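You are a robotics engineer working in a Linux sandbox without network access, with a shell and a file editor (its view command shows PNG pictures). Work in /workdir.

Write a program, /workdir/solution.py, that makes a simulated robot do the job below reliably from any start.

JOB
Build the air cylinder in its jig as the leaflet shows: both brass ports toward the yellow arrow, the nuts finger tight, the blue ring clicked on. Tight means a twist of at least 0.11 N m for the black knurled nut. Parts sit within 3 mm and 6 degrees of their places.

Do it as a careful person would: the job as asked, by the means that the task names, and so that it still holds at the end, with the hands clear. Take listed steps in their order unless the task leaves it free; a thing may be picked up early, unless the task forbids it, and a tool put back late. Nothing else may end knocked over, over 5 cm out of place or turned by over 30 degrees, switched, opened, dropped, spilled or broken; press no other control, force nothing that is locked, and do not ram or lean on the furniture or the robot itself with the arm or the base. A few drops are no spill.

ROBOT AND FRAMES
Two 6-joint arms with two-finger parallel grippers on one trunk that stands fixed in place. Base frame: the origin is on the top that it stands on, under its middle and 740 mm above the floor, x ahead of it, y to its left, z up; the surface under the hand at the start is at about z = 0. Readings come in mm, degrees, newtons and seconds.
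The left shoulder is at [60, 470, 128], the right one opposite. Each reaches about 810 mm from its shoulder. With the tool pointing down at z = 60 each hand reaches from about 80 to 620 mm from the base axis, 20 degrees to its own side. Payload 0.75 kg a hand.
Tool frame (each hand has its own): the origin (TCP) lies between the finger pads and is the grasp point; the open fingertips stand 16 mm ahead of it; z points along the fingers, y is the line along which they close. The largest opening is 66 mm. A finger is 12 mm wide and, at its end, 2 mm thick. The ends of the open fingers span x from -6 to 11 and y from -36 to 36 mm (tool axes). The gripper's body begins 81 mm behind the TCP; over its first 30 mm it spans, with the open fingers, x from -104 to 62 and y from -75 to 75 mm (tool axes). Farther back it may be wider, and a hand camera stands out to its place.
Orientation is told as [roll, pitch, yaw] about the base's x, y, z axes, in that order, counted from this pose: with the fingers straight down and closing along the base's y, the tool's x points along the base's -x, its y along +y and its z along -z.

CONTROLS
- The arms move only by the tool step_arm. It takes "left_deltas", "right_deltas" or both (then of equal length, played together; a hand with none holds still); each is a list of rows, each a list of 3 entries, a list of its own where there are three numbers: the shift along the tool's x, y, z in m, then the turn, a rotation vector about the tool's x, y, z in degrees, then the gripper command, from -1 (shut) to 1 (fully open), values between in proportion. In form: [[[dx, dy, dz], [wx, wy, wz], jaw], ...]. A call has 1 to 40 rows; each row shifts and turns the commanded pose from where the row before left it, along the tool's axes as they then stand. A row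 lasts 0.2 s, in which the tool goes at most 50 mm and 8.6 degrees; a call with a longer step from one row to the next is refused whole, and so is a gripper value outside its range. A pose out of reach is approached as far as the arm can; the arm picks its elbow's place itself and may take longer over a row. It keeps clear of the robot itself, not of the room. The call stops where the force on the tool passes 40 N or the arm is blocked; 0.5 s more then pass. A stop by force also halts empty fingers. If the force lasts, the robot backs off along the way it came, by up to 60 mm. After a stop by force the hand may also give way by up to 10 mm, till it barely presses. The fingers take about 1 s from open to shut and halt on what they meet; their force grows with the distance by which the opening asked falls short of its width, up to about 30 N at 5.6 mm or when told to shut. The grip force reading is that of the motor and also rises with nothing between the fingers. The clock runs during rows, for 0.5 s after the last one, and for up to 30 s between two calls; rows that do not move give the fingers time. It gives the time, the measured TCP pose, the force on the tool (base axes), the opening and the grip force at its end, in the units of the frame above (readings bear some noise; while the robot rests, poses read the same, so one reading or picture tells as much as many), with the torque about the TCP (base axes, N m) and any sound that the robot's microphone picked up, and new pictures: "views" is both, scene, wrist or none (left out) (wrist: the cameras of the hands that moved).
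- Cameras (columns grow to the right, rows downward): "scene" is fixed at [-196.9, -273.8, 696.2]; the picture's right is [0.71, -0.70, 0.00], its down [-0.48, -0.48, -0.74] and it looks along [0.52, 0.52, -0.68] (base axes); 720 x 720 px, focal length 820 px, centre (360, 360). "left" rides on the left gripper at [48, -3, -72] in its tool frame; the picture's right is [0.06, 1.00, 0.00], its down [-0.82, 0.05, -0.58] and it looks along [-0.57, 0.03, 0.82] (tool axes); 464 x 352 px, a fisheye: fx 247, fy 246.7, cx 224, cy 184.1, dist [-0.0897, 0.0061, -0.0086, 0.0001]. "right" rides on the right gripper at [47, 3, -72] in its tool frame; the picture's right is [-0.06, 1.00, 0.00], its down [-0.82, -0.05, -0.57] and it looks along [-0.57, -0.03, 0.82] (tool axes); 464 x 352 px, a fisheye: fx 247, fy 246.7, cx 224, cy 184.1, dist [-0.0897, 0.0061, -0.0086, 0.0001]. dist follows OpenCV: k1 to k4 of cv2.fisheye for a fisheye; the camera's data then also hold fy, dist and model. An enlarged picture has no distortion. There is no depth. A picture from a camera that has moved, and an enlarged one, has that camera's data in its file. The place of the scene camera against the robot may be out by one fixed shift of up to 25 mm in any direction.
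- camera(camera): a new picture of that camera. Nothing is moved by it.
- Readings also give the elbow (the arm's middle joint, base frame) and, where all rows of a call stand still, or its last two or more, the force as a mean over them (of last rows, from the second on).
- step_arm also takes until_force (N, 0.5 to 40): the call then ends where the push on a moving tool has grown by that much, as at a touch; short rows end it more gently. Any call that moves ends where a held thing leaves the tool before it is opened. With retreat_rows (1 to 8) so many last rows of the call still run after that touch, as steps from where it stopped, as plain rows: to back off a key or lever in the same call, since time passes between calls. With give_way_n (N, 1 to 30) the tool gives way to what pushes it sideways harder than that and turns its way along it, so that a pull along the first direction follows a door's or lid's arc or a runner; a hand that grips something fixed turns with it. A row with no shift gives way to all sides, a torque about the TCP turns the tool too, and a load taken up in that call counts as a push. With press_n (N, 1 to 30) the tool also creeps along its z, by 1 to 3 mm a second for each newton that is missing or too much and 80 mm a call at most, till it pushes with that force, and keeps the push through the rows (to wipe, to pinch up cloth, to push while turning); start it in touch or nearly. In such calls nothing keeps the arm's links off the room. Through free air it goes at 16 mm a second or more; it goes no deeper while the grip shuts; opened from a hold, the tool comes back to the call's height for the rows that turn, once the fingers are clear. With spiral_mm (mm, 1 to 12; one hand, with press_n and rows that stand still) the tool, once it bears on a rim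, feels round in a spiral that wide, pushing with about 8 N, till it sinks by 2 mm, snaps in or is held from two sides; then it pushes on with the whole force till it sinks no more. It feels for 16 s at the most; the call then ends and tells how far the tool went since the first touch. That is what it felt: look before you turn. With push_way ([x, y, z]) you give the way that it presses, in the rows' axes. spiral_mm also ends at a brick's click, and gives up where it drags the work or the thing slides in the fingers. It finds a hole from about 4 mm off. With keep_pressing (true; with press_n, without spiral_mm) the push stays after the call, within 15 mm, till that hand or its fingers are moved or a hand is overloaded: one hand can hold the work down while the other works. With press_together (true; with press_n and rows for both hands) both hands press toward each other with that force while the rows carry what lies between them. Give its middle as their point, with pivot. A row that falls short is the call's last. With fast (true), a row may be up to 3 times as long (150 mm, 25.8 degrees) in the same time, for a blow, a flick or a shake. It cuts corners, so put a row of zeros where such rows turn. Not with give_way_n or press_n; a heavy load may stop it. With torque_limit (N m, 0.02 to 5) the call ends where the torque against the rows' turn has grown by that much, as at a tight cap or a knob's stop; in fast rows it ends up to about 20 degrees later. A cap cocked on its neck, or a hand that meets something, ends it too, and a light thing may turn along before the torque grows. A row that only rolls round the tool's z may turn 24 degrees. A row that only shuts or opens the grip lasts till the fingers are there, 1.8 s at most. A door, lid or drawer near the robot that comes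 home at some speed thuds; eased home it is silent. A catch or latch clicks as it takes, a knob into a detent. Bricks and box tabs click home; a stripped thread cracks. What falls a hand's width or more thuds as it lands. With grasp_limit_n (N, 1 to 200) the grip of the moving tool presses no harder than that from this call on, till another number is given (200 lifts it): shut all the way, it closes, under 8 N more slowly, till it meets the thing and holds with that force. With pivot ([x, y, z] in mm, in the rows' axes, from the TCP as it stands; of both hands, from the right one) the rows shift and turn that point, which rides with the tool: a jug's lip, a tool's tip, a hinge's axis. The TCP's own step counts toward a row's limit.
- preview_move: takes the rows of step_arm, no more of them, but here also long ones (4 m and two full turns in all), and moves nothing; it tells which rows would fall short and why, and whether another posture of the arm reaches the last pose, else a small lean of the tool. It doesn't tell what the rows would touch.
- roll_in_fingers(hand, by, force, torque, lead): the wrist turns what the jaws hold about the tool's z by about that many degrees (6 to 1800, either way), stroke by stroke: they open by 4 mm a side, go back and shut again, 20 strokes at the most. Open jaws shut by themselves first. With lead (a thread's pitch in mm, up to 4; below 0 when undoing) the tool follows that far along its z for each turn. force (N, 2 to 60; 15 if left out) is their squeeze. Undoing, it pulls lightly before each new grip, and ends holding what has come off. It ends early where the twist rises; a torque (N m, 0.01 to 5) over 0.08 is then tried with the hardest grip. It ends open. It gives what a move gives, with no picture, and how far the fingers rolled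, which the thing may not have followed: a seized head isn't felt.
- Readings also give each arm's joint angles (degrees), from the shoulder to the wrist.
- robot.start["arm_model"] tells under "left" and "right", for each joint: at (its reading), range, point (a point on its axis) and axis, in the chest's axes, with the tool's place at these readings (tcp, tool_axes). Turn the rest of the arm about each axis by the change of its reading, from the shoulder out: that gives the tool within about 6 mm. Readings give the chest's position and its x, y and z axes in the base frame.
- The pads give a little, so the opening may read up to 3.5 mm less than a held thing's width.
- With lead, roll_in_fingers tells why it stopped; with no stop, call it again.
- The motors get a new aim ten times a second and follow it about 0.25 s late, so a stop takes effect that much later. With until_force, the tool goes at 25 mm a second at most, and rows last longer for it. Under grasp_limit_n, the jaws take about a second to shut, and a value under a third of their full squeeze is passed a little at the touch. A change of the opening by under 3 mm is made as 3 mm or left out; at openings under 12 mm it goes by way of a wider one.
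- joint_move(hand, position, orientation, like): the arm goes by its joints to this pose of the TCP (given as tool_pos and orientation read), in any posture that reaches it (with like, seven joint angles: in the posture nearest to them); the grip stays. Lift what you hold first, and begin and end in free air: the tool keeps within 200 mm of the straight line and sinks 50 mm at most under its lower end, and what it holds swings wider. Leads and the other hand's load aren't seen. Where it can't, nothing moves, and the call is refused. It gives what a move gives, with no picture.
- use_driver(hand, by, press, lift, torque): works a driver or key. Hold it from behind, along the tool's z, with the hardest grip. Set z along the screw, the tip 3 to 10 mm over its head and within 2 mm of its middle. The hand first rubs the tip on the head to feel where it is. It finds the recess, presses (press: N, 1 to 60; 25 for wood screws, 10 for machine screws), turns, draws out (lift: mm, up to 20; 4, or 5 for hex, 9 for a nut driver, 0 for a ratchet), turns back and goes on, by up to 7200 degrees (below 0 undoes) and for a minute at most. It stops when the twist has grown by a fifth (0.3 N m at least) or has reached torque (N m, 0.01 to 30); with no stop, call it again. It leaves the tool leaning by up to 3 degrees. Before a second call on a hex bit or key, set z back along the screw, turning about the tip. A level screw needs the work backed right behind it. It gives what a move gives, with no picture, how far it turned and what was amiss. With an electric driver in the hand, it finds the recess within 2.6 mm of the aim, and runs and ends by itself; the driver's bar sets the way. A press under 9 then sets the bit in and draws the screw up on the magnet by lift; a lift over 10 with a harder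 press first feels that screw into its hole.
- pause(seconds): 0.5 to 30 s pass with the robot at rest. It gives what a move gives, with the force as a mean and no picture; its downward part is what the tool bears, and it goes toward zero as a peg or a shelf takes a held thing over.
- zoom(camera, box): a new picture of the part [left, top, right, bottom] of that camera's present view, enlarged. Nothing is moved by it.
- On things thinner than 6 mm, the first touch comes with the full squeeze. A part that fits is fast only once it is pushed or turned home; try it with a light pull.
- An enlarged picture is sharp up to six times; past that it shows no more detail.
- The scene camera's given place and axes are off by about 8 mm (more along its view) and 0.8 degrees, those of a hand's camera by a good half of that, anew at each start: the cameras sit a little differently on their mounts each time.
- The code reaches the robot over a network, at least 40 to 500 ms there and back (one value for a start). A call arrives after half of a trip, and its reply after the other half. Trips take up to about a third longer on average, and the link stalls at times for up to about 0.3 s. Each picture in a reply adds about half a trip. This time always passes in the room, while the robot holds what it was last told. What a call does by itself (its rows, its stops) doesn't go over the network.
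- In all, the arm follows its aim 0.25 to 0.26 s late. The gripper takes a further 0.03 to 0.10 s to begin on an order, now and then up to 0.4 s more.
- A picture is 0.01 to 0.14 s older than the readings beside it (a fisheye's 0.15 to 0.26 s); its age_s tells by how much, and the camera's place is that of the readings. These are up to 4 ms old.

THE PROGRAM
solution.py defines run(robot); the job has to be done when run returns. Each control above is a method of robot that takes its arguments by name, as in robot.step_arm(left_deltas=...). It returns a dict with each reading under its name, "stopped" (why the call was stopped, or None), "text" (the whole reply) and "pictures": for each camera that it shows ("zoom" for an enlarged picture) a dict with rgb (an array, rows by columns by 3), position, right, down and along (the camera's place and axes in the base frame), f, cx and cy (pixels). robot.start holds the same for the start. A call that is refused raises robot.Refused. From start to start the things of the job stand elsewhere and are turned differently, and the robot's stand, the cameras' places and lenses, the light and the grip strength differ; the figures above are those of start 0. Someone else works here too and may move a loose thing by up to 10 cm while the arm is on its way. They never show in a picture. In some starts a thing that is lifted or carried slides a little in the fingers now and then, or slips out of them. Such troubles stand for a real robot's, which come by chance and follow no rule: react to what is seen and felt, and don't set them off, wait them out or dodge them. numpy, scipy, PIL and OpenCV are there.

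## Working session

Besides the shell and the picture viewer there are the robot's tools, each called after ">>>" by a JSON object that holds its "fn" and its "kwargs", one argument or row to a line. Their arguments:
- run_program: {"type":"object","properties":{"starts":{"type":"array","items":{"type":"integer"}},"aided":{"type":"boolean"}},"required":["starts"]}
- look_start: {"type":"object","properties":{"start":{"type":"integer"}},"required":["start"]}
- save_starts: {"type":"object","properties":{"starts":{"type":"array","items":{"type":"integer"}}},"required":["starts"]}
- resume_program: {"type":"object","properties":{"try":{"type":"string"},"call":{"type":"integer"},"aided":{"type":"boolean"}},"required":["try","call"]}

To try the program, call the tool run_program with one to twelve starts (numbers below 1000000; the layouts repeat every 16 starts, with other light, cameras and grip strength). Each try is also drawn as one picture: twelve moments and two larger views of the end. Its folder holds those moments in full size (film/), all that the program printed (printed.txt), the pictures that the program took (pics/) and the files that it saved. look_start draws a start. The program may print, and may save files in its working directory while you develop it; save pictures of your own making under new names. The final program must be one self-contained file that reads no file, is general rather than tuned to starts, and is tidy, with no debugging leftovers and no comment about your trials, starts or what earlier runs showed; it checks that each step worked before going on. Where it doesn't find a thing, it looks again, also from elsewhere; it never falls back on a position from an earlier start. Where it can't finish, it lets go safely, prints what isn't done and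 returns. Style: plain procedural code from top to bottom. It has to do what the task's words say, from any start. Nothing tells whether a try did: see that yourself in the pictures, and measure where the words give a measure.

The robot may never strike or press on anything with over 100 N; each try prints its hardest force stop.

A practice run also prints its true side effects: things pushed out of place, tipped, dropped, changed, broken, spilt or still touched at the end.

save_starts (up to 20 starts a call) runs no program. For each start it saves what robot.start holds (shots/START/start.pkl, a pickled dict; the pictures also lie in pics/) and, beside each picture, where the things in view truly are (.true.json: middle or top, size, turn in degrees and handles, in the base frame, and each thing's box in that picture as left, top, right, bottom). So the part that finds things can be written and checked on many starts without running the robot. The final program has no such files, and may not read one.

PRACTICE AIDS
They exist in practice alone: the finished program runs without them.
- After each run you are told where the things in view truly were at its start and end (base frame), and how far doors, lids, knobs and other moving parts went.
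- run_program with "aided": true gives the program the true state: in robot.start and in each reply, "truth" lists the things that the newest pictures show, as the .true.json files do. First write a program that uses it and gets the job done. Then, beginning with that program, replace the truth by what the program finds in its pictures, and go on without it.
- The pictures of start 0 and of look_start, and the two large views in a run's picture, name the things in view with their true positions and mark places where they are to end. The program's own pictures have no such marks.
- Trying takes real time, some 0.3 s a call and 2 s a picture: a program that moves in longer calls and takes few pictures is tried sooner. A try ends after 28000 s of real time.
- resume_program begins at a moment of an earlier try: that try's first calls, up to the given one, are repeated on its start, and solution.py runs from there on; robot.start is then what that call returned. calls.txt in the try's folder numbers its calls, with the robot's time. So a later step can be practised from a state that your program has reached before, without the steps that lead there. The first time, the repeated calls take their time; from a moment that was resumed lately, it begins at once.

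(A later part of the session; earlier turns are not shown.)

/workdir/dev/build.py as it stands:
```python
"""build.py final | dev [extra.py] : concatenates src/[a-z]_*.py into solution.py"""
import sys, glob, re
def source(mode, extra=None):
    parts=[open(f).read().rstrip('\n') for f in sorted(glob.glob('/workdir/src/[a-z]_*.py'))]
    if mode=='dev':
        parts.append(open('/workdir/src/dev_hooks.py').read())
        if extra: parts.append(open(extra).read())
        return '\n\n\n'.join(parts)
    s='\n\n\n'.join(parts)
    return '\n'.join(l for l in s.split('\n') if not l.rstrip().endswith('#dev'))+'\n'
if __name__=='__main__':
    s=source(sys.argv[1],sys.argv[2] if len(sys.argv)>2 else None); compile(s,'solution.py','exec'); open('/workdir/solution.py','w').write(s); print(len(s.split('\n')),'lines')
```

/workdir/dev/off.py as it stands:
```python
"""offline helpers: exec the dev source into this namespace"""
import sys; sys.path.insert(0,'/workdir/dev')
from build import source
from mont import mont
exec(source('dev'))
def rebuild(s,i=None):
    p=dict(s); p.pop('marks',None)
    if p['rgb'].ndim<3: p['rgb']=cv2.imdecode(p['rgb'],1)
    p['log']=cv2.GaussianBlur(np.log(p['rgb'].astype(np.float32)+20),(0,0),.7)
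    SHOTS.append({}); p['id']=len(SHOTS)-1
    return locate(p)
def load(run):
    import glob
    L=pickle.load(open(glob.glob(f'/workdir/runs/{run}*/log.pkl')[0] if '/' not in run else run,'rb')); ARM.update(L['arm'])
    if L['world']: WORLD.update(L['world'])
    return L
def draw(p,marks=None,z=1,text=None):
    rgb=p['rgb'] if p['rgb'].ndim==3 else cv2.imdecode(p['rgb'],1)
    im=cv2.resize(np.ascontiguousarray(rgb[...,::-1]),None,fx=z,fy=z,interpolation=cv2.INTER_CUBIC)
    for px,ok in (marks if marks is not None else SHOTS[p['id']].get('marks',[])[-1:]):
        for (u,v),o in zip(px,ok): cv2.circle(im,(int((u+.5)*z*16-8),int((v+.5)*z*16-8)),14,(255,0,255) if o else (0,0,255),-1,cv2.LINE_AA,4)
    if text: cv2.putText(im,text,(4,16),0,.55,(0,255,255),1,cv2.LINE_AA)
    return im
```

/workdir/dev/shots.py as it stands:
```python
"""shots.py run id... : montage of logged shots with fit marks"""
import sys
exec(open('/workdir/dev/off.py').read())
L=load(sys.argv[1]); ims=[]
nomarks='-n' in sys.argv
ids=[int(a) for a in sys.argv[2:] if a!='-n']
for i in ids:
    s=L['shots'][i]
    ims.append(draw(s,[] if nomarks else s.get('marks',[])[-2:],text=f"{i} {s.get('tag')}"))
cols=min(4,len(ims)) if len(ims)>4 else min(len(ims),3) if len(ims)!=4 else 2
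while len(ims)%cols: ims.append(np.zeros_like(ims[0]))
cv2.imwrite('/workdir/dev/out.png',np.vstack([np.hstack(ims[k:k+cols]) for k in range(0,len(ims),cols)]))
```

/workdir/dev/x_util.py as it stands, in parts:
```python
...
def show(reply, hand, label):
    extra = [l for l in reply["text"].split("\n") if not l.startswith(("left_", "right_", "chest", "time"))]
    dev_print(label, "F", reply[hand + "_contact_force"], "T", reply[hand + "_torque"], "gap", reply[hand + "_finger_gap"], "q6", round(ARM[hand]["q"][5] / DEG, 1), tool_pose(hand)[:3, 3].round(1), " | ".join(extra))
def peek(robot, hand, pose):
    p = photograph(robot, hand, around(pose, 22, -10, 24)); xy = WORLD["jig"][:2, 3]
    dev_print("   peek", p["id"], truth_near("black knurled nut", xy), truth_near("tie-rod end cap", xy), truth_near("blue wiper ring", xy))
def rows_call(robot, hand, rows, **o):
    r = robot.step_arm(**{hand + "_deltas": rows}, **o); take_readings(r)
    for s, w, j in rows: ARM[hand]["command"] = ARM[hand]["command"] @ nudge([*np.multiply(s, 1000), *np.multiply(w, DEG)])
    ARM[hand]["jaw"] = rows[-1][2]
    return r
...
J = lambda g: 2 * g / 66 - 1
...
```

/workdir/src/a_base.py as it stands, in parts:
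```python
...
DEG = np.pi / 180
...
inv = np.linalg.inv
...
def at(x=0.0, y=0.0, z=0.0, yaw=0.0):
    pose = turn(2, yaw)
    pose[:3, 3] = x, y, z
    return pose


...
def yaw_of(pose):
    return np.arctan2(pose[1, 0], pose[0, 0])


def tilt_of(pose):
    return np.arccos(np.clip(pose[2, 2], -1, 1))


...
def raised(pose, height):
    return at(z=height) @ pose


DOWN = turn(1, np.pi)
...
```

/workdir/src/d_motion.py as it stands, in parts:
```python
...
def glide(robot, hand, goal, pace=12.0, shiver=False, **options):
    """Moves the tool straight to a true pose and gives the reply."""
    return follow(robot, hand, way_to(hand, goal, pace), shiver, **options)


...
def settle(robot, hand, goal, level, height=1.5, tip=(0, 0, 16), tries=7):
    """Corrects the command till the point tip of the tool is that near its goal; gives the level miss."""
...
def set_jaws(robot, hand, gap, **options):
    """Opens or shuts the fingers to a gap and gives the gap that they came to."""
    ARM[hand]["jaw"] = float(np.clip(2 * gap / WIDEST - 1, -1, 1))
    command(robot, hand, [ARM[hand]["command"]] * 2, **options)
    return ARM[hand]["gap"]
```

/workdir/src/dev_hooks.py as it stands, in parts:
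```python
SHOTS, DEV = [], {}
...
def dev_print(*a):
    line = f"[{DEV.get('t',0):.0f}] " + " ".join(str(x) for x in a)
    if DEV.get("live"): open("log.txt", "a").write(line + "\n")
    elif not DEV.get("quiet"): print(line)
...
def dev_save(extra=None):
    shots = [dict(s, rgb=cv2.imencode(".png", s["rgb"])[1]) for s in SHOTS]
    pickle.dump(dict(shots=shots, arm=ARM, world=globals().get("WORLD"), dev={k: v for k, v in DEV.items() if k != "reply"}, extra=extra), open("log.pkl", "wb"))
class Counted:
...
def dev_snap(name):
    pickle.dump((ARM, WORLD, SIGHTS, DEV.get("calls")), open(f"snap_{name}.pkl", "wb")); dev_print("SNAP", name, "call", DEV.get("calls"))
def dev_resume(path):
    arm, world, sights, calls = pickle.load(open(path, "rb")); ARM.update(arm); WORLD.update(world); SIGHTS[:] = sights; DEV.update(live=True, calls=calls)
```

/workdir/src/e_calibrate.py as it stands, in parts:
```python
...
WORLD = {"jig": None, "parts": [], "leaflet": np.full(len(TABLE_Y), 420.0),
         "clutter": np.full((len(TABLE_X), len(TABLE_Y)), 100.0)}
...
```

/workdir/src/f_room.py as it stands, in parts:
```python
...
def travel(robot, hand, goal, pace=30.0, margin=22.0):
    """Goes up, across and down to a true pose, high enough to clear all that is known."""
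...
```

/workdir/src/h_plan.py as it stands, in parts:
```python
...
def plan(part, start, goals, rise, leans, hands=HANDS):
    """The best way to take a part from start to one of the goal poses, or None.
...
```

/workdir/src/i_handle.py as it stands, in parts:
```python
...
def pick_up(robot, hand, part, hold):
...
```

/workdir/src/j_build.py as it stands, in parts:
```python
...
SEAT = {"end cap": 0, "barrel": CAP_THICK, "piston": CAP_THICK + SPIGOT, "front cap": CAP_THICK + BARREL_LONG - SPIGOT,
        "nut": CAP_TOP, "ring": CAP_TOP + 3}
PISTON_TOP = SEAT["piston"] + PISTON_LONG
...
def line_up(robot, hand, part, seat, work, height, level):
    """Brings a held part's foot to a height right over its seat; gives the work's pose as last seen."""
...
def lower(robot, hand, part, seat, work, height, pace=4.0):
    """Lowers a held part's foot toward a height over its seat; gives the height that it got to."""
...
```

>>> {"fn": "resume_program", "kwargs": {
  "try": "016_start2",
  "call": 260,
  "aided": true
}}

```text
start 2: the program ran to its end; ended at 682 s after 72 calls; force stops 0; side effects: none; picture: runs/017_start2/film.png
truly, at the start (base frame, mm): tie-rod end cap middle [394.0, 220.0, 60.0], turned -134.0 degrees; cylinder barrel middle [173.0, 113.0, 32.0], turned -168.0 degrees; piston middle [392.0, 404.0, 62.0], turned -84.0 degrees; front cap middle [354.0, 53.0, 16.0], turned 61.0 degrees; black knurled nut middle [315.0, 479.0, 8.0], turned 116.0 degrees; black knurled nut middle [240.0, -26.0, 8.0], turned -25.0 degrees; black knurled nut middle [452.0, 390.0, 8.0], turned -122.0 degrees; black knurled nut middle [436.0, 85.0, 8.0], turned 119.0 degrees; blue wiper ring middle [360.0, -72.0, 5.0], turned 165.0 degrees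; leaflet middle [587.0, -475.0, 133.0], turned -90.0 degrees; bushed flex ring middle [368.0, -345.0, 7.0], turned -65.0 degrees; studded hub middle [257.0, -333.0, 25.0], turned -76.0 degrees; drilled hub middle [239.0, -612.0, 14.0], turned -110.0 degrees; brass knurled nut middle [318.0, -235.0, 14.0], turned 90.0 degrees; brass knurled nut middle [278.0, -235.0, 14.0], turned 90.0 degrees; nut block middle [253.0, 330.0, 5.0], turned -90.0 degrees
truly, at the end (base frame, mm): tie-rod end cap middle [252.0, 85.0, 70.0], turned -92.0 degrees; cylinder barrel middle [253.0, 85.0, 66.0], turned 160.0 degrees; piston middle [253.0, 85.0, 101.0], turned -123.0 degrees; front cap middle [251.0, 85.0, 110.0], turned -92.0 degrees; black knurled nut middle [315.0, 479.0, 8.0], turned 116.0 degrees; black knurled nut middle [240.0, -26.0, 8.0], turned -25.0 degrees; black knurled nut middle [276.0, 106.0, 130.0], turned 13.0 degrees; blue wiper ring middle [360.0, -72.0, 5.0], turned 165.0 degrees; studded hub middle [257.0, -333.0, 25.0], turned -76.0 degrees; nut block middle [253.0, 330.0, 5.0], turned -90.0 degrees; bushed flex ring middle [368.0, -345.0, 7.0], turned -65.0 degrees; brass knurled nut middle [238.0, -235.0, 14.0], turned 90.0 degrees; brass knurled nut middle [278.0, -235.0, 14.0], turned 90.0 degrees; brass knurled nut middle [318.0, -235.0, 14.0], turned 90.0 degrees; nut block middle [278.0, -235.0, 5.0], turned -90.0 degrees; drilled hub middle [239.0, -612.0, 14.0], turned -110.0 degrees
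```

```bash
cd /workdir && cut -c1-150 runs/017_start2/log.txt | sed 's/left joints.*//'; cat runs/017_start2/printed.txt
```

```text
[611] nut in tool [ 2.5  -0.59 21.12] 0.9466666666666667 [286.3 103.8 124. ]
[614]    settle left 0 [0.62 0.1  0.13] 0.16
[614] nut in tool [ 3.42 -0.88 20.12] 0.96
[615] shut lag -0.12 grip 33.4 F [0.4, -0.9, 1.6] T [0.01, -0.01, -0.03] gap 14.8 q6 55.7 [285.2 100.1 144.1] 
[616] step 0 lag 0.16 F [-1.8, 2.8, 0.9] T [0.02, -0.07, 0.06] gap 14.8 q6 59.3 [284.1 100.2 143.8] 
[617] step 1 lag 0.18 F [-1.2, 1.6, 1.5] T [0.01, -0.04, 0.07] gap 14.8 q6 63.3 [284.1 100.2 143.9] 
[618] step 2 lag 0.24 F [-0.9, 1.5, 1.3] T [0.01, -0.07, 0.05] gap 14.8 q6 67.2 [283.9 100.4 143.8] 
[618]    peek 2 [([276.0, 106.0, 130.0], 102.0, 0)] [([252.0, 85.0, 70.0], -90.0, 0)] []
[618] step 3 lag 0.15 F [0.1, -0.5, 3.2] T [0.0, -0.05, 0.06] gap 14.8 q6 71.3 [283.8 100.5 143.8] 
[619] step 4 lag 0.35 F [-0.7, -0.1, 0.7] T [-0.05, -0.1, 0.08] gap 14.8 q6 75.1 [283.7 100.6 143.8] 
[620] step 5 lag 0.19 F [-0.2, 0.4, 2.5] T [-0.03, -0.1, 0.08] gap 14.8 q6 79.2 [283.4 100.9 143.7] 
[620]    peek 3 [([276.0, 106.0, 130.0], 90.0, 0)] [([252.0, 85.0, 70.0], -90.0, 0)] []
[621] step 6 lag 0.3 F [-0.3, -0.7, 2.6] T [0.01, -0.05, 0.11] gap 14.8 q6 83.1 [283.3 101.1 143.8] 
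[622] step 7 lag 0.56 F [-0.6, -0.2, 2.6] T [-0.03, -0.1, 0.09] gap 14.8 q6 86.9 [283.3 101.3 143.8] 
[623] step 8 lag 0.4 F [-1.2, 0.9, 0.8] T [-0.1, -0.06, 0.07] gap 14.8 q6 91.0 [283.  101.4 143.8] 
[623]    peek 4 [([276.0, 106.0, 130.0], 78.0, 0)] [([252.0, 85.0, 70.0], -90.0, 0)] []
[624] step 9 lag 0.3 F [-0.6, -0.4, 2.4] T [-0.02, -0.07, 0.11] gap 14.8 q6 95.1 [283.  101.5 143.8] 
[624] step 10 lag 0.15 F [-0.2, 0.0, 2.6] T [0.04, -0.05, 0.11] gap 14.8 q6 99.3 [282.9 101.8 143.7] 
[626] step 11 lag 0.15 F [-0.8, 0.3, 2.2] T [0.11, 0.0, 0.05] gap 14.8 q6 103.3 [282.7 102.3 143.8] 
[626]    peek 5 [([276.0, 106.0, 130.0], 66.0, 0)] [([252.0, 85.0, 70.0], -90.0, 0)] []
[629] pause lag 0.09 F [0.7, -0.4, 2.2] T [0.13, 0.03, 0.07] gap 14.8 q6 103.3 [282.5 102.3 143.7] 
[630] nut in tool [ 4.13 -1.79 19.44] 0.8533333333333334 [286.9 103.6 124.3]
[643]    settle left 4 [0.36 0.01 0.58] 0.13
[643] nut in tool [ 3.59 -0.68 20.96] 0.96
[644] shut lag -0.51 grip 33.2 F [-0.7, -0.2, 0.7] T [-0.02, -0.02, -0.02] gap 14.8 q6 55.6 [285.3  99.9 144.9] 
[645] step 0 lag 0.4 F [-1.9, 2.4, 0.0] T [-0.01, -0.12, 0.1] gap 14.8 q6 58.7 [284.8 100.  144.8] 
[646] step 1 lag 0.41 F [-2.1, 1.2, -0.4] T [-0.03, -0.11, 0.08] gap 14.8 q6 62.7 [284.6 100.  144.8] 
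[647] step 2 lag 0.37 F [-1.3, 1.3, -0.2] T [-0.01, -0.04, 0.12] gap 14.8 q6 66.8 [284.5 100.2 144.8] 
[647]    peek 8 [([276.0, 106.0, 130.0], 55.0, 0)] [([252.0, 85.0, 70.0], -90.0, 0)] []
[648] step 3 lag 0.34 F [0.6, 0.0, 2.9] T [0.06, 0.02, 0.16] gap 14.8 q6 70.8 [284.3 100.2 144.7] 
[648] step 4 lag 0.28 F [-1.4, 1.2, 1.2] T [-0.01, -0.06, 0.15] gap 14.8 q6 74.9 [283.9 100.2 144.9] 
[649] step 5 lag 0.53 F [-0.3, -1.3, 2.1] T [0.11, 0.1, 0.13] gap 14.8 q6 78.6 [283.7 100.2 145. ] 
[649]    peek 9 [([276.0, 106.0, 130.0], 48.0, 0)] [([252.0, 84.0, 70.0], -90.0, 0)] []
[650] step 6 lag 0.32 F [-0.9, -0.6, 3.8] T [0.08, 0.05, 0.13] gap 14.8 q6 82.8 [283.6 100.3 145. ] 
[651] step 7 lag 0.43 F [-0.4, 0.1, 3.7] T [0.07, 0.07, 0.18] gap 14.8 q6 86.7 [283.6 100.4 144.9] 
[652] step 8 lag 0.28 F [0.2, -0.4, 2.4] T [0.11, 0.06, 0.18] gap 14.8 q6 90.8 [283.4 100.5 144.9] 
[652]    peek 10 [([277.0, 106.0, 130.0], 42.0, 1)] [([253.0, 84.0, 71.0], -91.0, 1)] []
[653] step 9 lag 0.43 F [0.2, -2.5, 2.3] T [0.08, 0.09, 0.19] gap 14.8 q6 94.7 [283.2 101.1 144.9] 
[654] step 10 lag 0.28 F [-1.3, 0.9, -0.7] T [0.01, -0.06, 0.16] gap 14.4 q6 98.8 [282.9 101.2 144.9] 
[654] step 11 lag 0.38 F [0.2, -1.3, 2.6] T [0.11, 0.06, 0.2] gap 14.4 q6 102.7 [282.7 101.4 144.9] 
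[654]    peek 11 [([277.0, 106.0, 130.0], 33.0, 1)] [([252.0, 84.0, 70.0], -91.0, 1)] []
[658] pause lag 0.12 F [0.5, -0.8, 2.1] T [0.09, 0.04, 0.11] gap 14.4 q6 103.0 [282.7 101.6 144.8] 
[659] nut in tool [ 4.43 -1.81 20.81] 0.8783783783783784 [286.9 103.6 124. ]
[665]    settle left 1 [ 0.16 -0.11 -0.38] 0.07
[665] nut in tool [ 3.87 -0.49 19.4 ] 0.8666666666666667
[666] shut lag -0.31 grip 33.5 F [-0.6, -1.0, -0.2] T [0.0, -0.06, 0.02] gap 14.8 q6 55.5 [285.3 100.2 143.6] 
[667] step 0 lag 0.32 F [-0.2, 0.0, -0.8] T [0.01, -0.08, 0.16] gap 14.8 q6 58.9 [284.9 100.6 143.5] 
[668] step 1 lag 0.23 F [-0.3, 0.2, -0.9] T [-0.03, -0.12, 0.16] gap 14.4 q6 63.0 [284.5 100.7 143.5] 
[669] step 2 lag 0.54 F [-1.0, -0.8, 1.1] T [0.0, -0.02, 0.19] gap 14.4 q6 66.7 [284.6 100.5 143.5] 
[669]    peek 14 [([276.0, 106.0, 130.0], 26.0, 0)] [([252.0, 85.0, 70.0], -92.0, 0)] []
[670] step 3 lag 0.28 F [-0.5, -2.1, 0.2] T [-0.04, -0.07, 0.19] gap 14.4 q6 70.9 [284.2 100.2 143.7] 
[671] step 4 lag 0.49 F [1.1, -3.3, 2.2] T [0.06, 0.06, 0.18] gap 14.4 q6 74.7 [284.1 100.3 143.7] 
[672] step 5 lag 0.34 F [-0.8, -0.1, -0.6] T [-0.05, -0.07, 0.16] gap 14.4 q6 78.9 [283.3 100.4 143.7] 
[672]    peek 15 [([276.0, 106.0, 130.0], 24.0, 0)] [([252.0, 85.0, 70.0], -92.0, 0)] []
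[673] step 6 lag 0.59 F [-0.2, -0.9, 0.8] T [-0.06, 0.03, 0.17] gap 14.4 q6 82.5 [283.5 100.8 143.7] 
[673] step 7 lag 0.4 F [-0.3, -2.5, 2.8] T [0.08, 0.06, 0.21] gap 14.8 q6 86.7 [283.3 100.9 143.7] 
[674] step 8 lag 0.49 F [1.2, -0.7, 3.2] T [-0.02, -0.03, 0.23] gap 14.8 q6 90.6 [283.  101.1 143.5] 
[674]    peek 16 [([276.0, 106.0, 130.0], 19.0, 0)] [([252.0, 85.0, 70.0], -92.0, 0)] []
[675] step 9 lag 0.3 F [-0.1, -2.5, 2.0] T [-0.01, 0.03, 0.26] gap 14.8 q6 94.8 [282.8 101.3 143.5] 
[676] step 10 lag 0.4 F [-0.3, -2.2, 1.8] T [0.06, 0.03, 0.25] gap 14.8 q6 98.7 [282.7 101.6 143.6] 
[677] step 11 lag 0.4 F [-0.3, -0.5, 0.6] T [-0.04, -0.06, 0.2] gap 14.8 q6 102.7 [282.6 101.9 143.4] 
[677]    peek 17 [([276.0, 106.0, 130.0], 13.0, 0)] [([252.0, 85.0, 70.0], -92.0, 0)] []
[680] pause lag 0.1 F [1.4, -2.4, -0.5] T [0.07, -0.01, 0.11] gap 14.8 q6 103.0 [282.5 102.  143.4] 
```

```bash
cd /workdir
cat > dev/x_ring.py <<'EOF'
exec(open("/workdir/dev/x_util.py").read())
def run(robot):
    robot = Counted(robot); dev_resume("/workdir/runs/013_start4/snap_frontcap.pkl")
    try:
        part = WORLD["parts"][4]; kind = "ring"
        goals = [WORLD["work"] @ at(0, 0, SEAT["ring"], k * np.pi / 2) for k in range(4)]
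        hand, hold, part["pose"], goal = plan(part, part["pose"], goals, 180, (0, 10, -10))
        dev_print("plan", hand, goal[:3, 3], yaw_of(goal) / DEG, 180 - tilt_of(hold) / DEG)
        seat = inv(WORLD["work"]) @ goal
        pick_up(robot, hand, part, hold)
        work = WORLD["work"]; DEV["tag"] = "ring"
        travel(robot, hand, work @ raised(seat, PISTON_TOP + 14 - seat[2, 3]) @ inv(part["in hand"]), 25)
        work = line_up(robot, hand, part, seat, work, PISTON_TOP + 8, 1.5)
        lower(robot, hand, part, seat, work, 140, 3)
        work = line_up(robot, hand, part, seat, work, 140, .6)
        lower(robot, hand, part, seat, work, 122, 3)
        peek(robot, hand, goal)
        WORLD["x"] = (hand, goal, work, seat); dev_snap("ring")
        for k in range(14):
            r = rows_call(robot, hand, [[[0, 0, .002], Z, -1], [Z, Z, -1], [Z, Z, -1]]); show(r, hand, f"push {k}")
            if k % 2: peek(robot, hand, goal)
            if "click" in r["text"] or r["stopped"]: break
        peek(robot, hand, goal)
    except Trouble as e: print("Trouble", e)
    finally:
        dev_save()
EOF
python3 dev/build.py dev dev/x_ring.py
```

```text
1453 lines
```

>>> {"fn": "resume_program", "kwargs": {
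  "try": "013_start4",
  "call": 191,
  "aided": true
}}

```text
start 4: the program ran to its end; ended at 536 s after 48 calls; force stops 0; side effects: front cap is still touched; rod wiper is still touched; picture: runs/018_start4/film.png
truly, at the start (base frame, mm): tie-rod end cap middle [239.0, 139.0, 60.0], turned -2.0 degrees; cylinder barrel middle [101.0, 36.0, 32.0], turned 33.0 degrees; piston middle [92.0, 228.0, 62.0], turned -56.0 degrees; front cap middle [314.0, -144.0, 16.0], turned 33.0 degrees; black knurled nut middle [338.0, 288.0, 8.0], turned -171.0 degrees; black knurled nut middle [374.0, 287.0, 8.0], turned -6.0 degrees; black knurled nut middle [356.0, 231.0, 8.0], turned -52.0 degrees; black knurled nut middle [321.0, 328.0, 8.0], turned 63.0 degrees; blue wiper ring middle [148.0, -84.0, 5.0], turned -143.0 degrees; leaflet middle [537.0, -525.0, 133.0], turned -90.0 degrees; bushed flex ring middle [318.0, -395.0, 7.0], turned -65.0 degrees; studded hub middle [207.0, -383.0, 25.0], turned -76.0 degrees; brass knurled nut middle [268.0, -285.0, 14.0], turned 90.0 degrees; brass knurled nut middle [228.0, -285.0, 14.0], turned 90.0 degrees; nut block middle [228.0, -285.0, 5.0], turned -90.0 degrees; brass knurled nut middle [188.0, -285.0, 14.0], turned 90.0 degrees
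truly, at the end (base frame, mm): tie-rod end cap middle [202.0, 35.0, 70.0], turned -90.0 degrees; cylinder barrel middle [204.0, 34.0, 66.0], turned -41.0 degrees; piston middle [204.0, 34.0, 101.0], turned -56.0 degrees; front cap middle [202.0, 34.0, 109.0], turned -90.0 degrees; black knurled nut middle [338.0, 288.0, 8.0], turned -171.0 degrees; black knurled nut middle [374.0, 287.0, 8.0], turned -6.0 degrees; black knurled nut middle [356.0, 231.0, 8.0], turned -52.0 degrees; black knurled nut middle [321.0, 328.0, 8.0], turned 63.0 degrees; blue wiper ring middle [204.0, 34.0, 130.0], turned -142.0 degrees; studded hub middle [207.0, -383.0, 25.0], turned -76.0 degrees; bushed flex ring middle [318.0, -395.0, 7.0], turned -65.0 degrees; brass knurled nut middle [268.0, -285.0, 14.0], turned 90.0 degrees; brass knurled nut middle [228.0, -285.0, 14.0], turned 90.0 degrees; brass knurled nut middle [188.0, -285.0, 14.0], turned 90.0 degrees; nut block middle [228.0, -285.0, 5.0], turned -90.0 degrees; nut block middle [203.0, 280.0, 5.0], turned -90.0 degrees
```

```bash
cd /workdir && cut -c1-190 runs/018_start4/log.txt | sed 's/left joints.*//'; cat runs/018_start4/printed.txt; python3 dev/shots.py 018_start4 0 1 2 3 4 5 6 7
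```

```text
[0] plan left [209.5949832   33.37800453 124.3       ] -90.23196253675245 0.0
[0]    travel right [ 260. -400.  240.] top 213.0 room 21.8
[458]    travel left [153. -89.  40.] top 200.0 room 21.8
[467]    sight ring 0 0.64 [1.3 1.8 0.7] [ 0.  0. -0.]
[470]    settle left 1 [-0.24  1.32 -3.1 ] 0.39
[472]    sight ring 1 0.59 [-0.   0.3  1.4] [-0.  0. -0.]
[482]    settle left 4 [-0.16 -0.02  0.11] 0.17
[484] picked ring gap 24.8 in hand [0.  0.  0.1]
[485]    travel left [210.  31. 193.] top 218.0 room 21.8
[491]    in hand ring 2 0.88 [ 1.31  0.09 -2.36] [-0.1 -0.3 -0. ] gap 24.8
[491]    work 2 0.78 [0.01 1.86 2.17] [-0.3 -0.   0.4]
[491]   line up ring 160.0 [-3.11 -2.89  2.65] [ 0.  -0.1 -0.8]
[496]    settle left 2 [-0.14  1.04 -1.03] 0.34
[496]    in hand ring 3 0.95 [ 0.04  0.02 -0.09] [-0.1  0.1 -0. ] gap 24.8
[496]    work 3 0.75 [0.25 0.07 0.02] [-0.   0.   0.1]
[496]   line up ring 160.0 [-0.37  1.01 -0.96] [0.2 0.  0.2]
[500]   lower ring 140 got 140.7 aside [-0.42  2.02] F [-0.4  0.6 -1. ] gap 24.8
[500]    in hand ring 4 0.91 [0.03 0.01 0.1 ] [-0.1  0.7  0. ] gap 24.8
[500]    work 4 0.72 [-0.1   0.31  0.39] [-0.  -0.  -0.1]
[500]   line up ring 140 [-0.32  1.74  0.2 ] [1.  0.2 0.3]
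[512]    settle left 5 [0.47 0.21 1.03] 0.29
[516]   lower ring 122 got 120.87 aside [ 0.54 -0.21] F [ 0.  -2.1 -1.2] gap 24.8
[516]    peek 5 [] [([202.0, 35.0, 70.0], -90.0, 0)] [([204.0, 35.0, 133.0], -142.0, 1)]
[516] SNAP ring call 217
[517] push 0 F [2.2, -2.0, 0.2] T [0.06, -0.02, -0.02] gap 24.8 q6 15.9 [210.6  31.  148. ] 
[519] push 1 F [0.3, -2.2, 1.3] T [0.08, 0.01, -0.06] gap 24.8 q6 15.9 [210.6  30.9 147. ] 
[519]    peek 6 [] [([202.0, 35.0, 70.0], -90.0, 0)] [([204.0, 34.0, 132.0], -142.0, 1)]
[520] push 2 F [1.2, -1.2, 2.4] T [0.12, 0.03, -0.02] gap 24.8 q6 15.9 [210.4  30.8 146. ] 
[521] push 3 F [1.1, -2.8, 6.3] T [0.14, 0.05, -0.02] gap 24.8 q6 15.9 [210.4  30.9 145.9] 
[521]    peek 7 [] [([202.0, 35.0, 70.0], -90.0, 0)] [([204.0, 34.0, 131.0], -142.0, 1)]
[523] push 4 F [-0.7, 0.0, 8.6] T [0.19, -0.02, -0.03] gap 24.8 q6 15.9 [210.5  30.7 145.8] 
[524] push 5 F [-0.3, -1.2, 10.7] T [0.18, 0.03, -0.01] gap 24.8 q6 15.9 [210.3  30.7 145.6] 
[524]    peek 8 [] [([202.0, 35.0, 70.0], -90.0, 0)] [([204.0, 34.0, 131.0], -142.0, 2)]
[526] push 6 F [-0.1, -1.5, 10.7] T [0.2, 0.01, 0.01] gap 24.8 q6 15.9 [210.4  30.6 145.6] 
[527] push 7 F [1.0, -0.1, 13.4] T [0.19, 0.03, -0.03] gap 24.8 q6 15.9 [210.4  30.4 145.4] 
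[527]    peek 9 [] [([202.0, 35.0, 70.0], -90.0, 0)] [([204.0, 34.0, 131.0], -142.0, 2)]
[529] push 8 F [-0.4, 1.1, 12.6] T [0.19, 0.04, 0.02] gap 24.8 q6 15.9 [210.5  30.3 145.5] 
[530] push 9 F [-0.4, 0.6, 13.9] T [0.18, 0.04, 0.01] gap 24.8 q6 15.8 [210.5  30.4 145.4] 
[530]    peek 10 [] [([202.0, 35.0, 70.0], -90.0, 0)] [([204.0, 34.0, 131.0], -142.0, 2)]
[531] push 10 F [-0.4, 1.7, 15.6] T [0.14, 0.0, -0.01] gap 24.8 q6 15.8 [210.4  30.3 145.2] 
[533] push 11 F [-1.1, 5.3, 17.0] T [0.27, 0.04, 0.02] gap 24.8 q6 15.8 [210.1  30.8 144.7] 
[533]    peek 11 [] [([202.0, 35.0, 70.0], -90.0, 0)] [([204.0, 34.0, 130.0], -142.0, 0)]
[534] push 12 F [-1.8, 4.1, 18.3] T [0.28, 0.1, -0.05] gap 24.8 q6 15.8 [210.1  30.8 144.7] 
[536] push 13 F [-1.4, 3.7, 20.7] T [0.36, 0.15, -0.03] gap 24.8 q6 15.8 [210.1  30.6 144.7] 
[536]    peek 12 [] [([202.0, 35.0, 70.0], -90.0, 0)] [([204.0, 34.0, 130.0], -142.0, 0)]
[536]    peek 13 [] [([202.0, 35.0, 70.0], -90.0, 0)] [([204.0, 34.0, 130.0], -142.0, 0)]
```

View /workdir/dev/out.png

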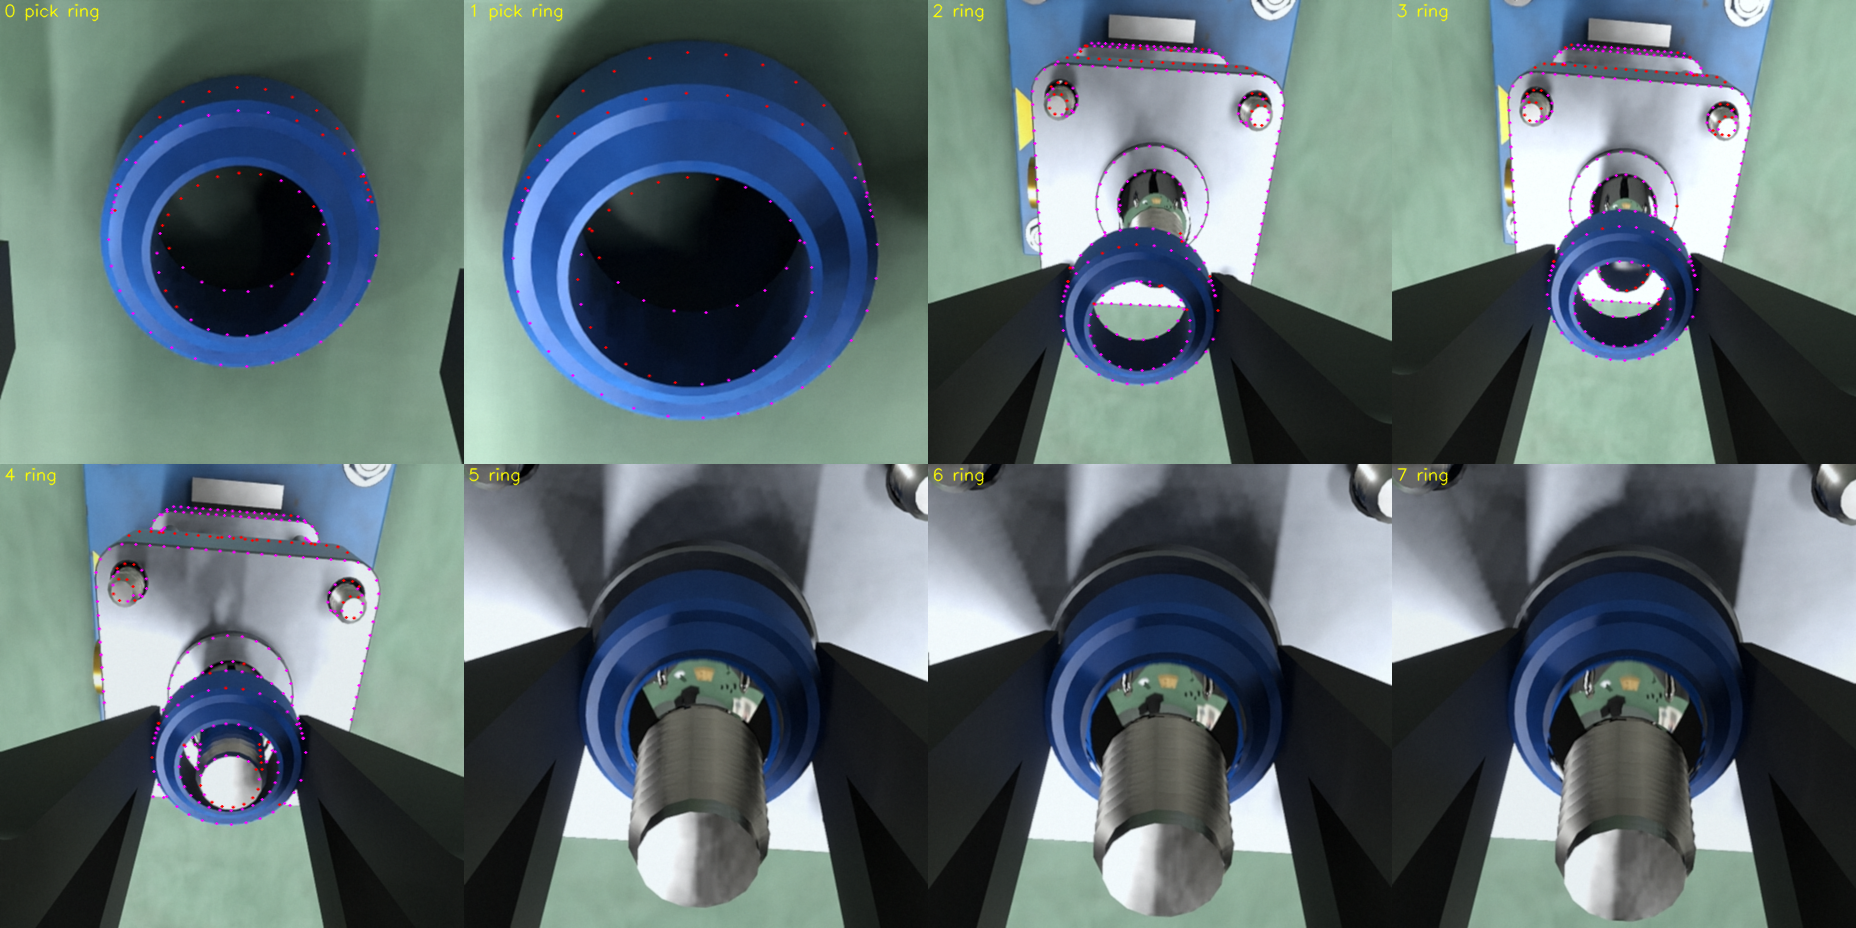

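```bash
cd /workdir && tail -12 runs/018_start4/calls.txt; cat > dev/x_ring2.py <<'EOF'
exec(open("/workdir/dev/x_util.py").read())
def run(robot):
    robot = Counted(robot); dev_resume("/workdir/runs/018_start4/snap_ring.pkl")
    hand, goal, work, seat = WORLD["x"]; DEV["tag"] = "ring"
    try:
        r = rows_call(robot, hand, [[Z, Z, J(34)], [Z, Z, J(34)]]); show(r, hand, "open"); peek(robot, hand, goal)
        tool = work @ seat @ at(z=15) @ DOWN @ inv(at(4.6, 0, 16))
        glide(robot, hand, tool, 4, shiver=True); settle(robot, hand, tool, .7, 1)
        set_jaws(robot, hand, 19); peek(robot, hand, goal)
        for k in range(20):
            r = rows_call(robot, hand, [[[0, 0, .002], Z, J(19)], [Z, Z, J(19)], [Z, Z, J(19)]]); show(r, hand, f"push {k} {[key for key in r if not key.startswith(('left', 'right'))] if k == 0 else ''}")
            if k % 2: peek(robot, hand, goal)
            if "click" in r["text"] or r["stopped"]: break
        dev_print(r["text"])
        peek(robot, hand, goal)
    except Trouble as e: print("Trouble", e)
    finally:
        dev_save()
EOF
python3 dev/build.py dev dev/x_ring2.py
```

```text
228 527.1 s step_arm
229 527.2 s zoom
230 528.6 s step_arm
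231 529.9 s step_arm
232 530.0 s zoom
233 531.4 s step_arm
234 532.7 s step_arm
235 532.8 s zoom
236 534.2 s step_arm
237 535.5 s step_arm
238 535.6 s zoom
239 535.9 s zoom
1445 lines
```

>>> {"fn": "resume_program", "kwargs": {
  "try": "018_start4",
  "call": 217,
  "aided": true
}}

```text
start 4: the program ran to its end; ended at 553 s after 37 calls; force stops 0; side effects: rod wiper is still touched; picture: runs/019_start4/film.png
truly, at the start (base frame, mm): tie-rod end cap middle [239.0, 139.0, 60.0], turned -2.0 degrees; cylinder barrel middle [101.0, 36.0, 32.0], turned 33.0 degrees; piston middle [92.0, 228.0, 62.0], turned -56.0 degrees; front cap middle [314.0, -144.0, 16.0], turned 33.0 degrees; black knurled nut middle [338.0, 288.0, 8.0], turned -171.0 degrees; black knurled nut middle [374.0, 287.0, 8.0], turned -6.0 degrees; black knurled nut middle [356.0, 231.0, 8.0], turned -52.0 degrees; black knurled nut middle [321.0, 328.0, 8.0], turned 63.0 degrees; blue wiper ring middle [148.0, -84.0, 5.0], turned -143.0 degrees; leaflet middle [537.0, -525.0, 133.0], turned -90.0 degrees; bushed flex ring middle [318.0, -395.0, 7.0], turned -65.0 degrees; studded hub middle [207.0, -383.0, 25.0], turned -76.0 degrees; brass knurled nut middle [268.0, -285.0, 14.0], turned 90.0 degrees; brass knurled nut middle [228.0, -285.0, 14.0], turned 90.0 degrees; nut block middle [228.0, -285.0, 5.0], turned -90.0 degrees; brass knurled nut middle [188.0, -285.0, 14.0], turned 90.0 degrees
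truly, at the end (base frame, mm): tie-rod end cap middle [202.0, 34.0, 70.0], turned -90.0 degrees; cylinder barrel middle [204.0, 34.0, 66.0], turned -41.0 degrees; piston middle [204.0, 34.0, 101.0], turned -56.0 degrees; front cap middle [202.0, 33.0, 109.0], turned -90.0 degrees; black knurled nut middle [338.0, 288.0, 8.0], turned -171.0 degrees; black knurled nut middle [374.0, 287.0, 8.0], turned -6.0 degrees; black knurled nut middle [356.0, 231.0, 8.0], turned -52.0 degrees; black knurled nut middle [321.0, 328.0, 8.0], turned 63.0 degrees; blue wiper ring middle [204.0, 33.0, 130.0], turned -142.0 degrees; studded hub middle [207.0, -383.0, 25.0], turned -76.0 degrees; bushed flex ring middle [318.0, -395.0, 7.0], turned -65.0 degrees; brass knurled nut middle [268.0, -285.0, 14.0], turned 90.0 degrees; brass knurled nut middle [228.0, -285.0, 14.0], turned 90.0 degrees; brass knurled nut middle [188.0, -285.0, 14.0], turned 90.0 degrees; nut block middle [228.0, -285.0, 5.0], turned -90.0 degrees; nut block middle [203.0, 280.0, 5.0], turned -90.0 degrees
```

```bash
cd /workdir && cut -c1-190 runs/019_start4/log.txt | sed 's/left joints.*//'; cat runs/019_start4/printed.txt
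```

```text
[517] open F [0.7, -0.3, -0.4] T [-0.03, -0.01, -0.02] gap 33.8 q6 15.9 [210.3  31.6 148.3] 
[517]    peek 0 [] [([202.0, 35.0, 70.0], -90.0, 0)] [([204.0, 35.0, 131.0], -142.0, 0)]
[523]    settle left 1 [ 0.11 -0.72 -0.24] 0.13
[524]    peek 1 [] [([202.0, 35.0, 70.0], -90.0, 0)] [([204.0, 35.0, 131.0], -142.0, 0)]
[526] push 0 ['stopped', 'text', 'time', 'chest position', 'chest axes', 'truth', 'pictures'] F [0.6, 0.7, -0.2] T [0.04, 0.06, -0.03] gap 18.9 q6 15.7 [209.7  29.5 157.9] 
[527] push 1  F [1.1, -2.8, 0.6] T [0.08, 0.08, 0.01] gap 18.9 q6 15.7 [210.3  28.6 157.3] 
[527]    peek 2 [] [([202.0, 35.0, 70.0], -90.0, 0)] [([204.0, 35.0, 131.0], -142.0, 0)]
[528] push 2  F [2.0, -2.5, 2.5] T [0.05, 0.02, -0.07] gap 18.9 q6 15.7 [210.2  28.5 156.1] 
[530] push 3  F [0.9, -3.1, 7.1] T [0.14, 0.07, -0.04] gap 18.9 q6 15.7 [210.3  28.3 155.8] 
[530]    peek 3 [] [([202.0, 35.0, 70.0], -90.0, 0)] [([204.0, 35.0, 131.0], -142.0, 0)]
[531] push 4  F [1.2, -4.0, 8.3] T [0.08, 0.01, -0.04] gap 18.9 q6 15.7 [210.2  28.1 155.9] 
[532] push 5  F [1.0, -3.1, 9.2] T [0.11, 0.09, -0.06] gap 18.9 q6 15.7 [210.2  28.1 155.9] 
[532]    peek 4 [] [([202.0, 35.0, 70.0], -90.0, 0)] [([204.0, 35.0, 131.0], -142.0, 0)]
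[534] push 6  F [0.8, -1.9, 10.7] T [0.13, 0.05, -0.05] gap 18.9 q6 15.7 [210.1  28.1 155.9] 
[535] push 7  F [1.6, -1.3, 12.2] T [0.15, 0.04, -0.04] gap 18.9 q6 15.7 [210.1  28.1 155.9] 
[535]    peek 5 [] [([202.0, 35.0, 70.0], -90.0, 0)] [([204.0, 34.0, 131.0], -142.0, 0)]
[537] push 8  F [0.3, -1.0, 13.4] T [0.2, 0.06, -0.01] gap 18.9 q6 15.7 [210.1  28.  155.9] 
[538] push 9  F [0.8, -0.1, 14.8] T [0.18, 0.07, -0.08] gap 18.9 q6 15.7 [210.   28.  155.8] 
[538]    peek 6 [] [([202.0, 35.0, 70.0], -90.0, 0)] [([204.0, 34.0, 131.0], -142.0, 0)]
[540] push 10  F [0.7, 0.9, 16.1] T [0.21, 0.06, -0.04] gap 18.9 q6 15.6 [210.   27.8 155.8] 
[541] push 11  F [0.3, 2.1, 19.2] T [0.24, 0.17, 0.0] gap 18.9 q6 15.7 [209.8  28.4 154.8] 
[541]    peek 7 [] [([202.0, 35.0, 70.0], -90.0, 0)] [([204.0, 34.0, 130.0], -142.0, 0)]
[542] push 12  F [-0.4, 2.3, 19.9] T [0.23, 0.18, -0.03] gap 18.9 q6 15.7 [209.8  28.3 154.7] 
[544] push 13  F [-1.2, 3.2, 21.1] T [0.32, 0.2, -0.06] gap 18.9 q6 15.7 [209.9  28.1 154.8] 
[544]    peek 8 [] [([202.0, 35.0, 70.0], -90.0, 0)] [([204.0, 34.0, 130.0], -142.0, 0)]
[545] push 14  F [-1.8, 3.0, 23.4] T [0.28, 0.26, -0.02] gap 18.9 q6 15.7 [209.9  27.9 154.9] 
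[547] push 15  F [-0.1, 4.1, 24.2] T [0.32, 0.25, -0.09] gap 18.9 q6 15.6 [209.8  27.9 154.9] 
[547]    peek 9 [] [([202.0, 35.0, 70.0], -90.0, 0)] [([204.0, 34.0, 130.0], -142.0, 0)]
[548] push 16  F [-1.0, 2.2, 26.3] T [0.34, 0.3, -0.08] gap 18.9 q6 15.6 [209.7  27.9 154.9] 
[549] push 17  F [-0.3, 3.7, 28.7] T [0.36, 0.25, -0.1] gap 18.9 q6 15.6 [209.6  27.7 155.2] 
[549]    peek 10 [] [([202.0, 34.0, 70.0], -90.0, 0)] [([204.0, 33.0, 130.0], -142.0, 0)]
[551] push 18  F [-0.5, 3.8, 31.6] T [0.45, 0.32, -0.14] gap 18.9 q6 15.6 [209.6  27.3 155.2] 
[552] push 19  F [-1.4, 4.2, 32.9] T [0.4, 0.33, -0.09] gap 18.9 q6 15.6 [209.7  27.1 155.4] 
[552]    peek 11 [] [([202.0, 34.0, 70.0], -90.0, 1)] [([204.0, 33.0, 130.0], -142.0, 1)]
[552] time: 552.2
left_tool_pos: [206.8, 34.2, 151.2]
left_orientation: [-0.2, -2.1, -86.5]
left_contact_force: [-1.4, 4.2, 32.9]
left_mean force: [-0.82, 4.54, 32.8]
left_torque: [0.4, 0.33, -0.09]
left_finger_gap: 18.9
left_grasp_force: 0.0
left_joint angles: [71.0, 19.4, 0.0, 78.3, 0.8, 80.3, -15.6]
left_elbow: [111.0, 322.2, 390.9]
right_tool_pos: [253.0, -394.4, 246.9]
right_orientation: [-0.3, -2.2, 88.0]
right_contact_force: [0.4, -0.1, 0.7]
right_mean force: [-0.01, 0.0, 0.13]
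right_torque: [-0.02, 0.03, -0.02]
right_finger_gap: 66.0
right_grasp_force: 0.1
right_joint angles: [19.6, -29.3, 0.0, 114.0, 1.9, 94.3, -68.3]
right_elbow: [-30.0, -502.0, 419.1]

chest position: [0.1, 0.1, 127.9]
chest axes: [[1.0, 0.0, 0.0002], [0.0, 1.0, 0.0], [-0.0002, 0.0, 1.0]]
[552]    peek 12 [] [([202.0, 34.0, 70.0], -90.0, 1)] [([204.0, 33.0, 130.0], -142.0, 1)]
```

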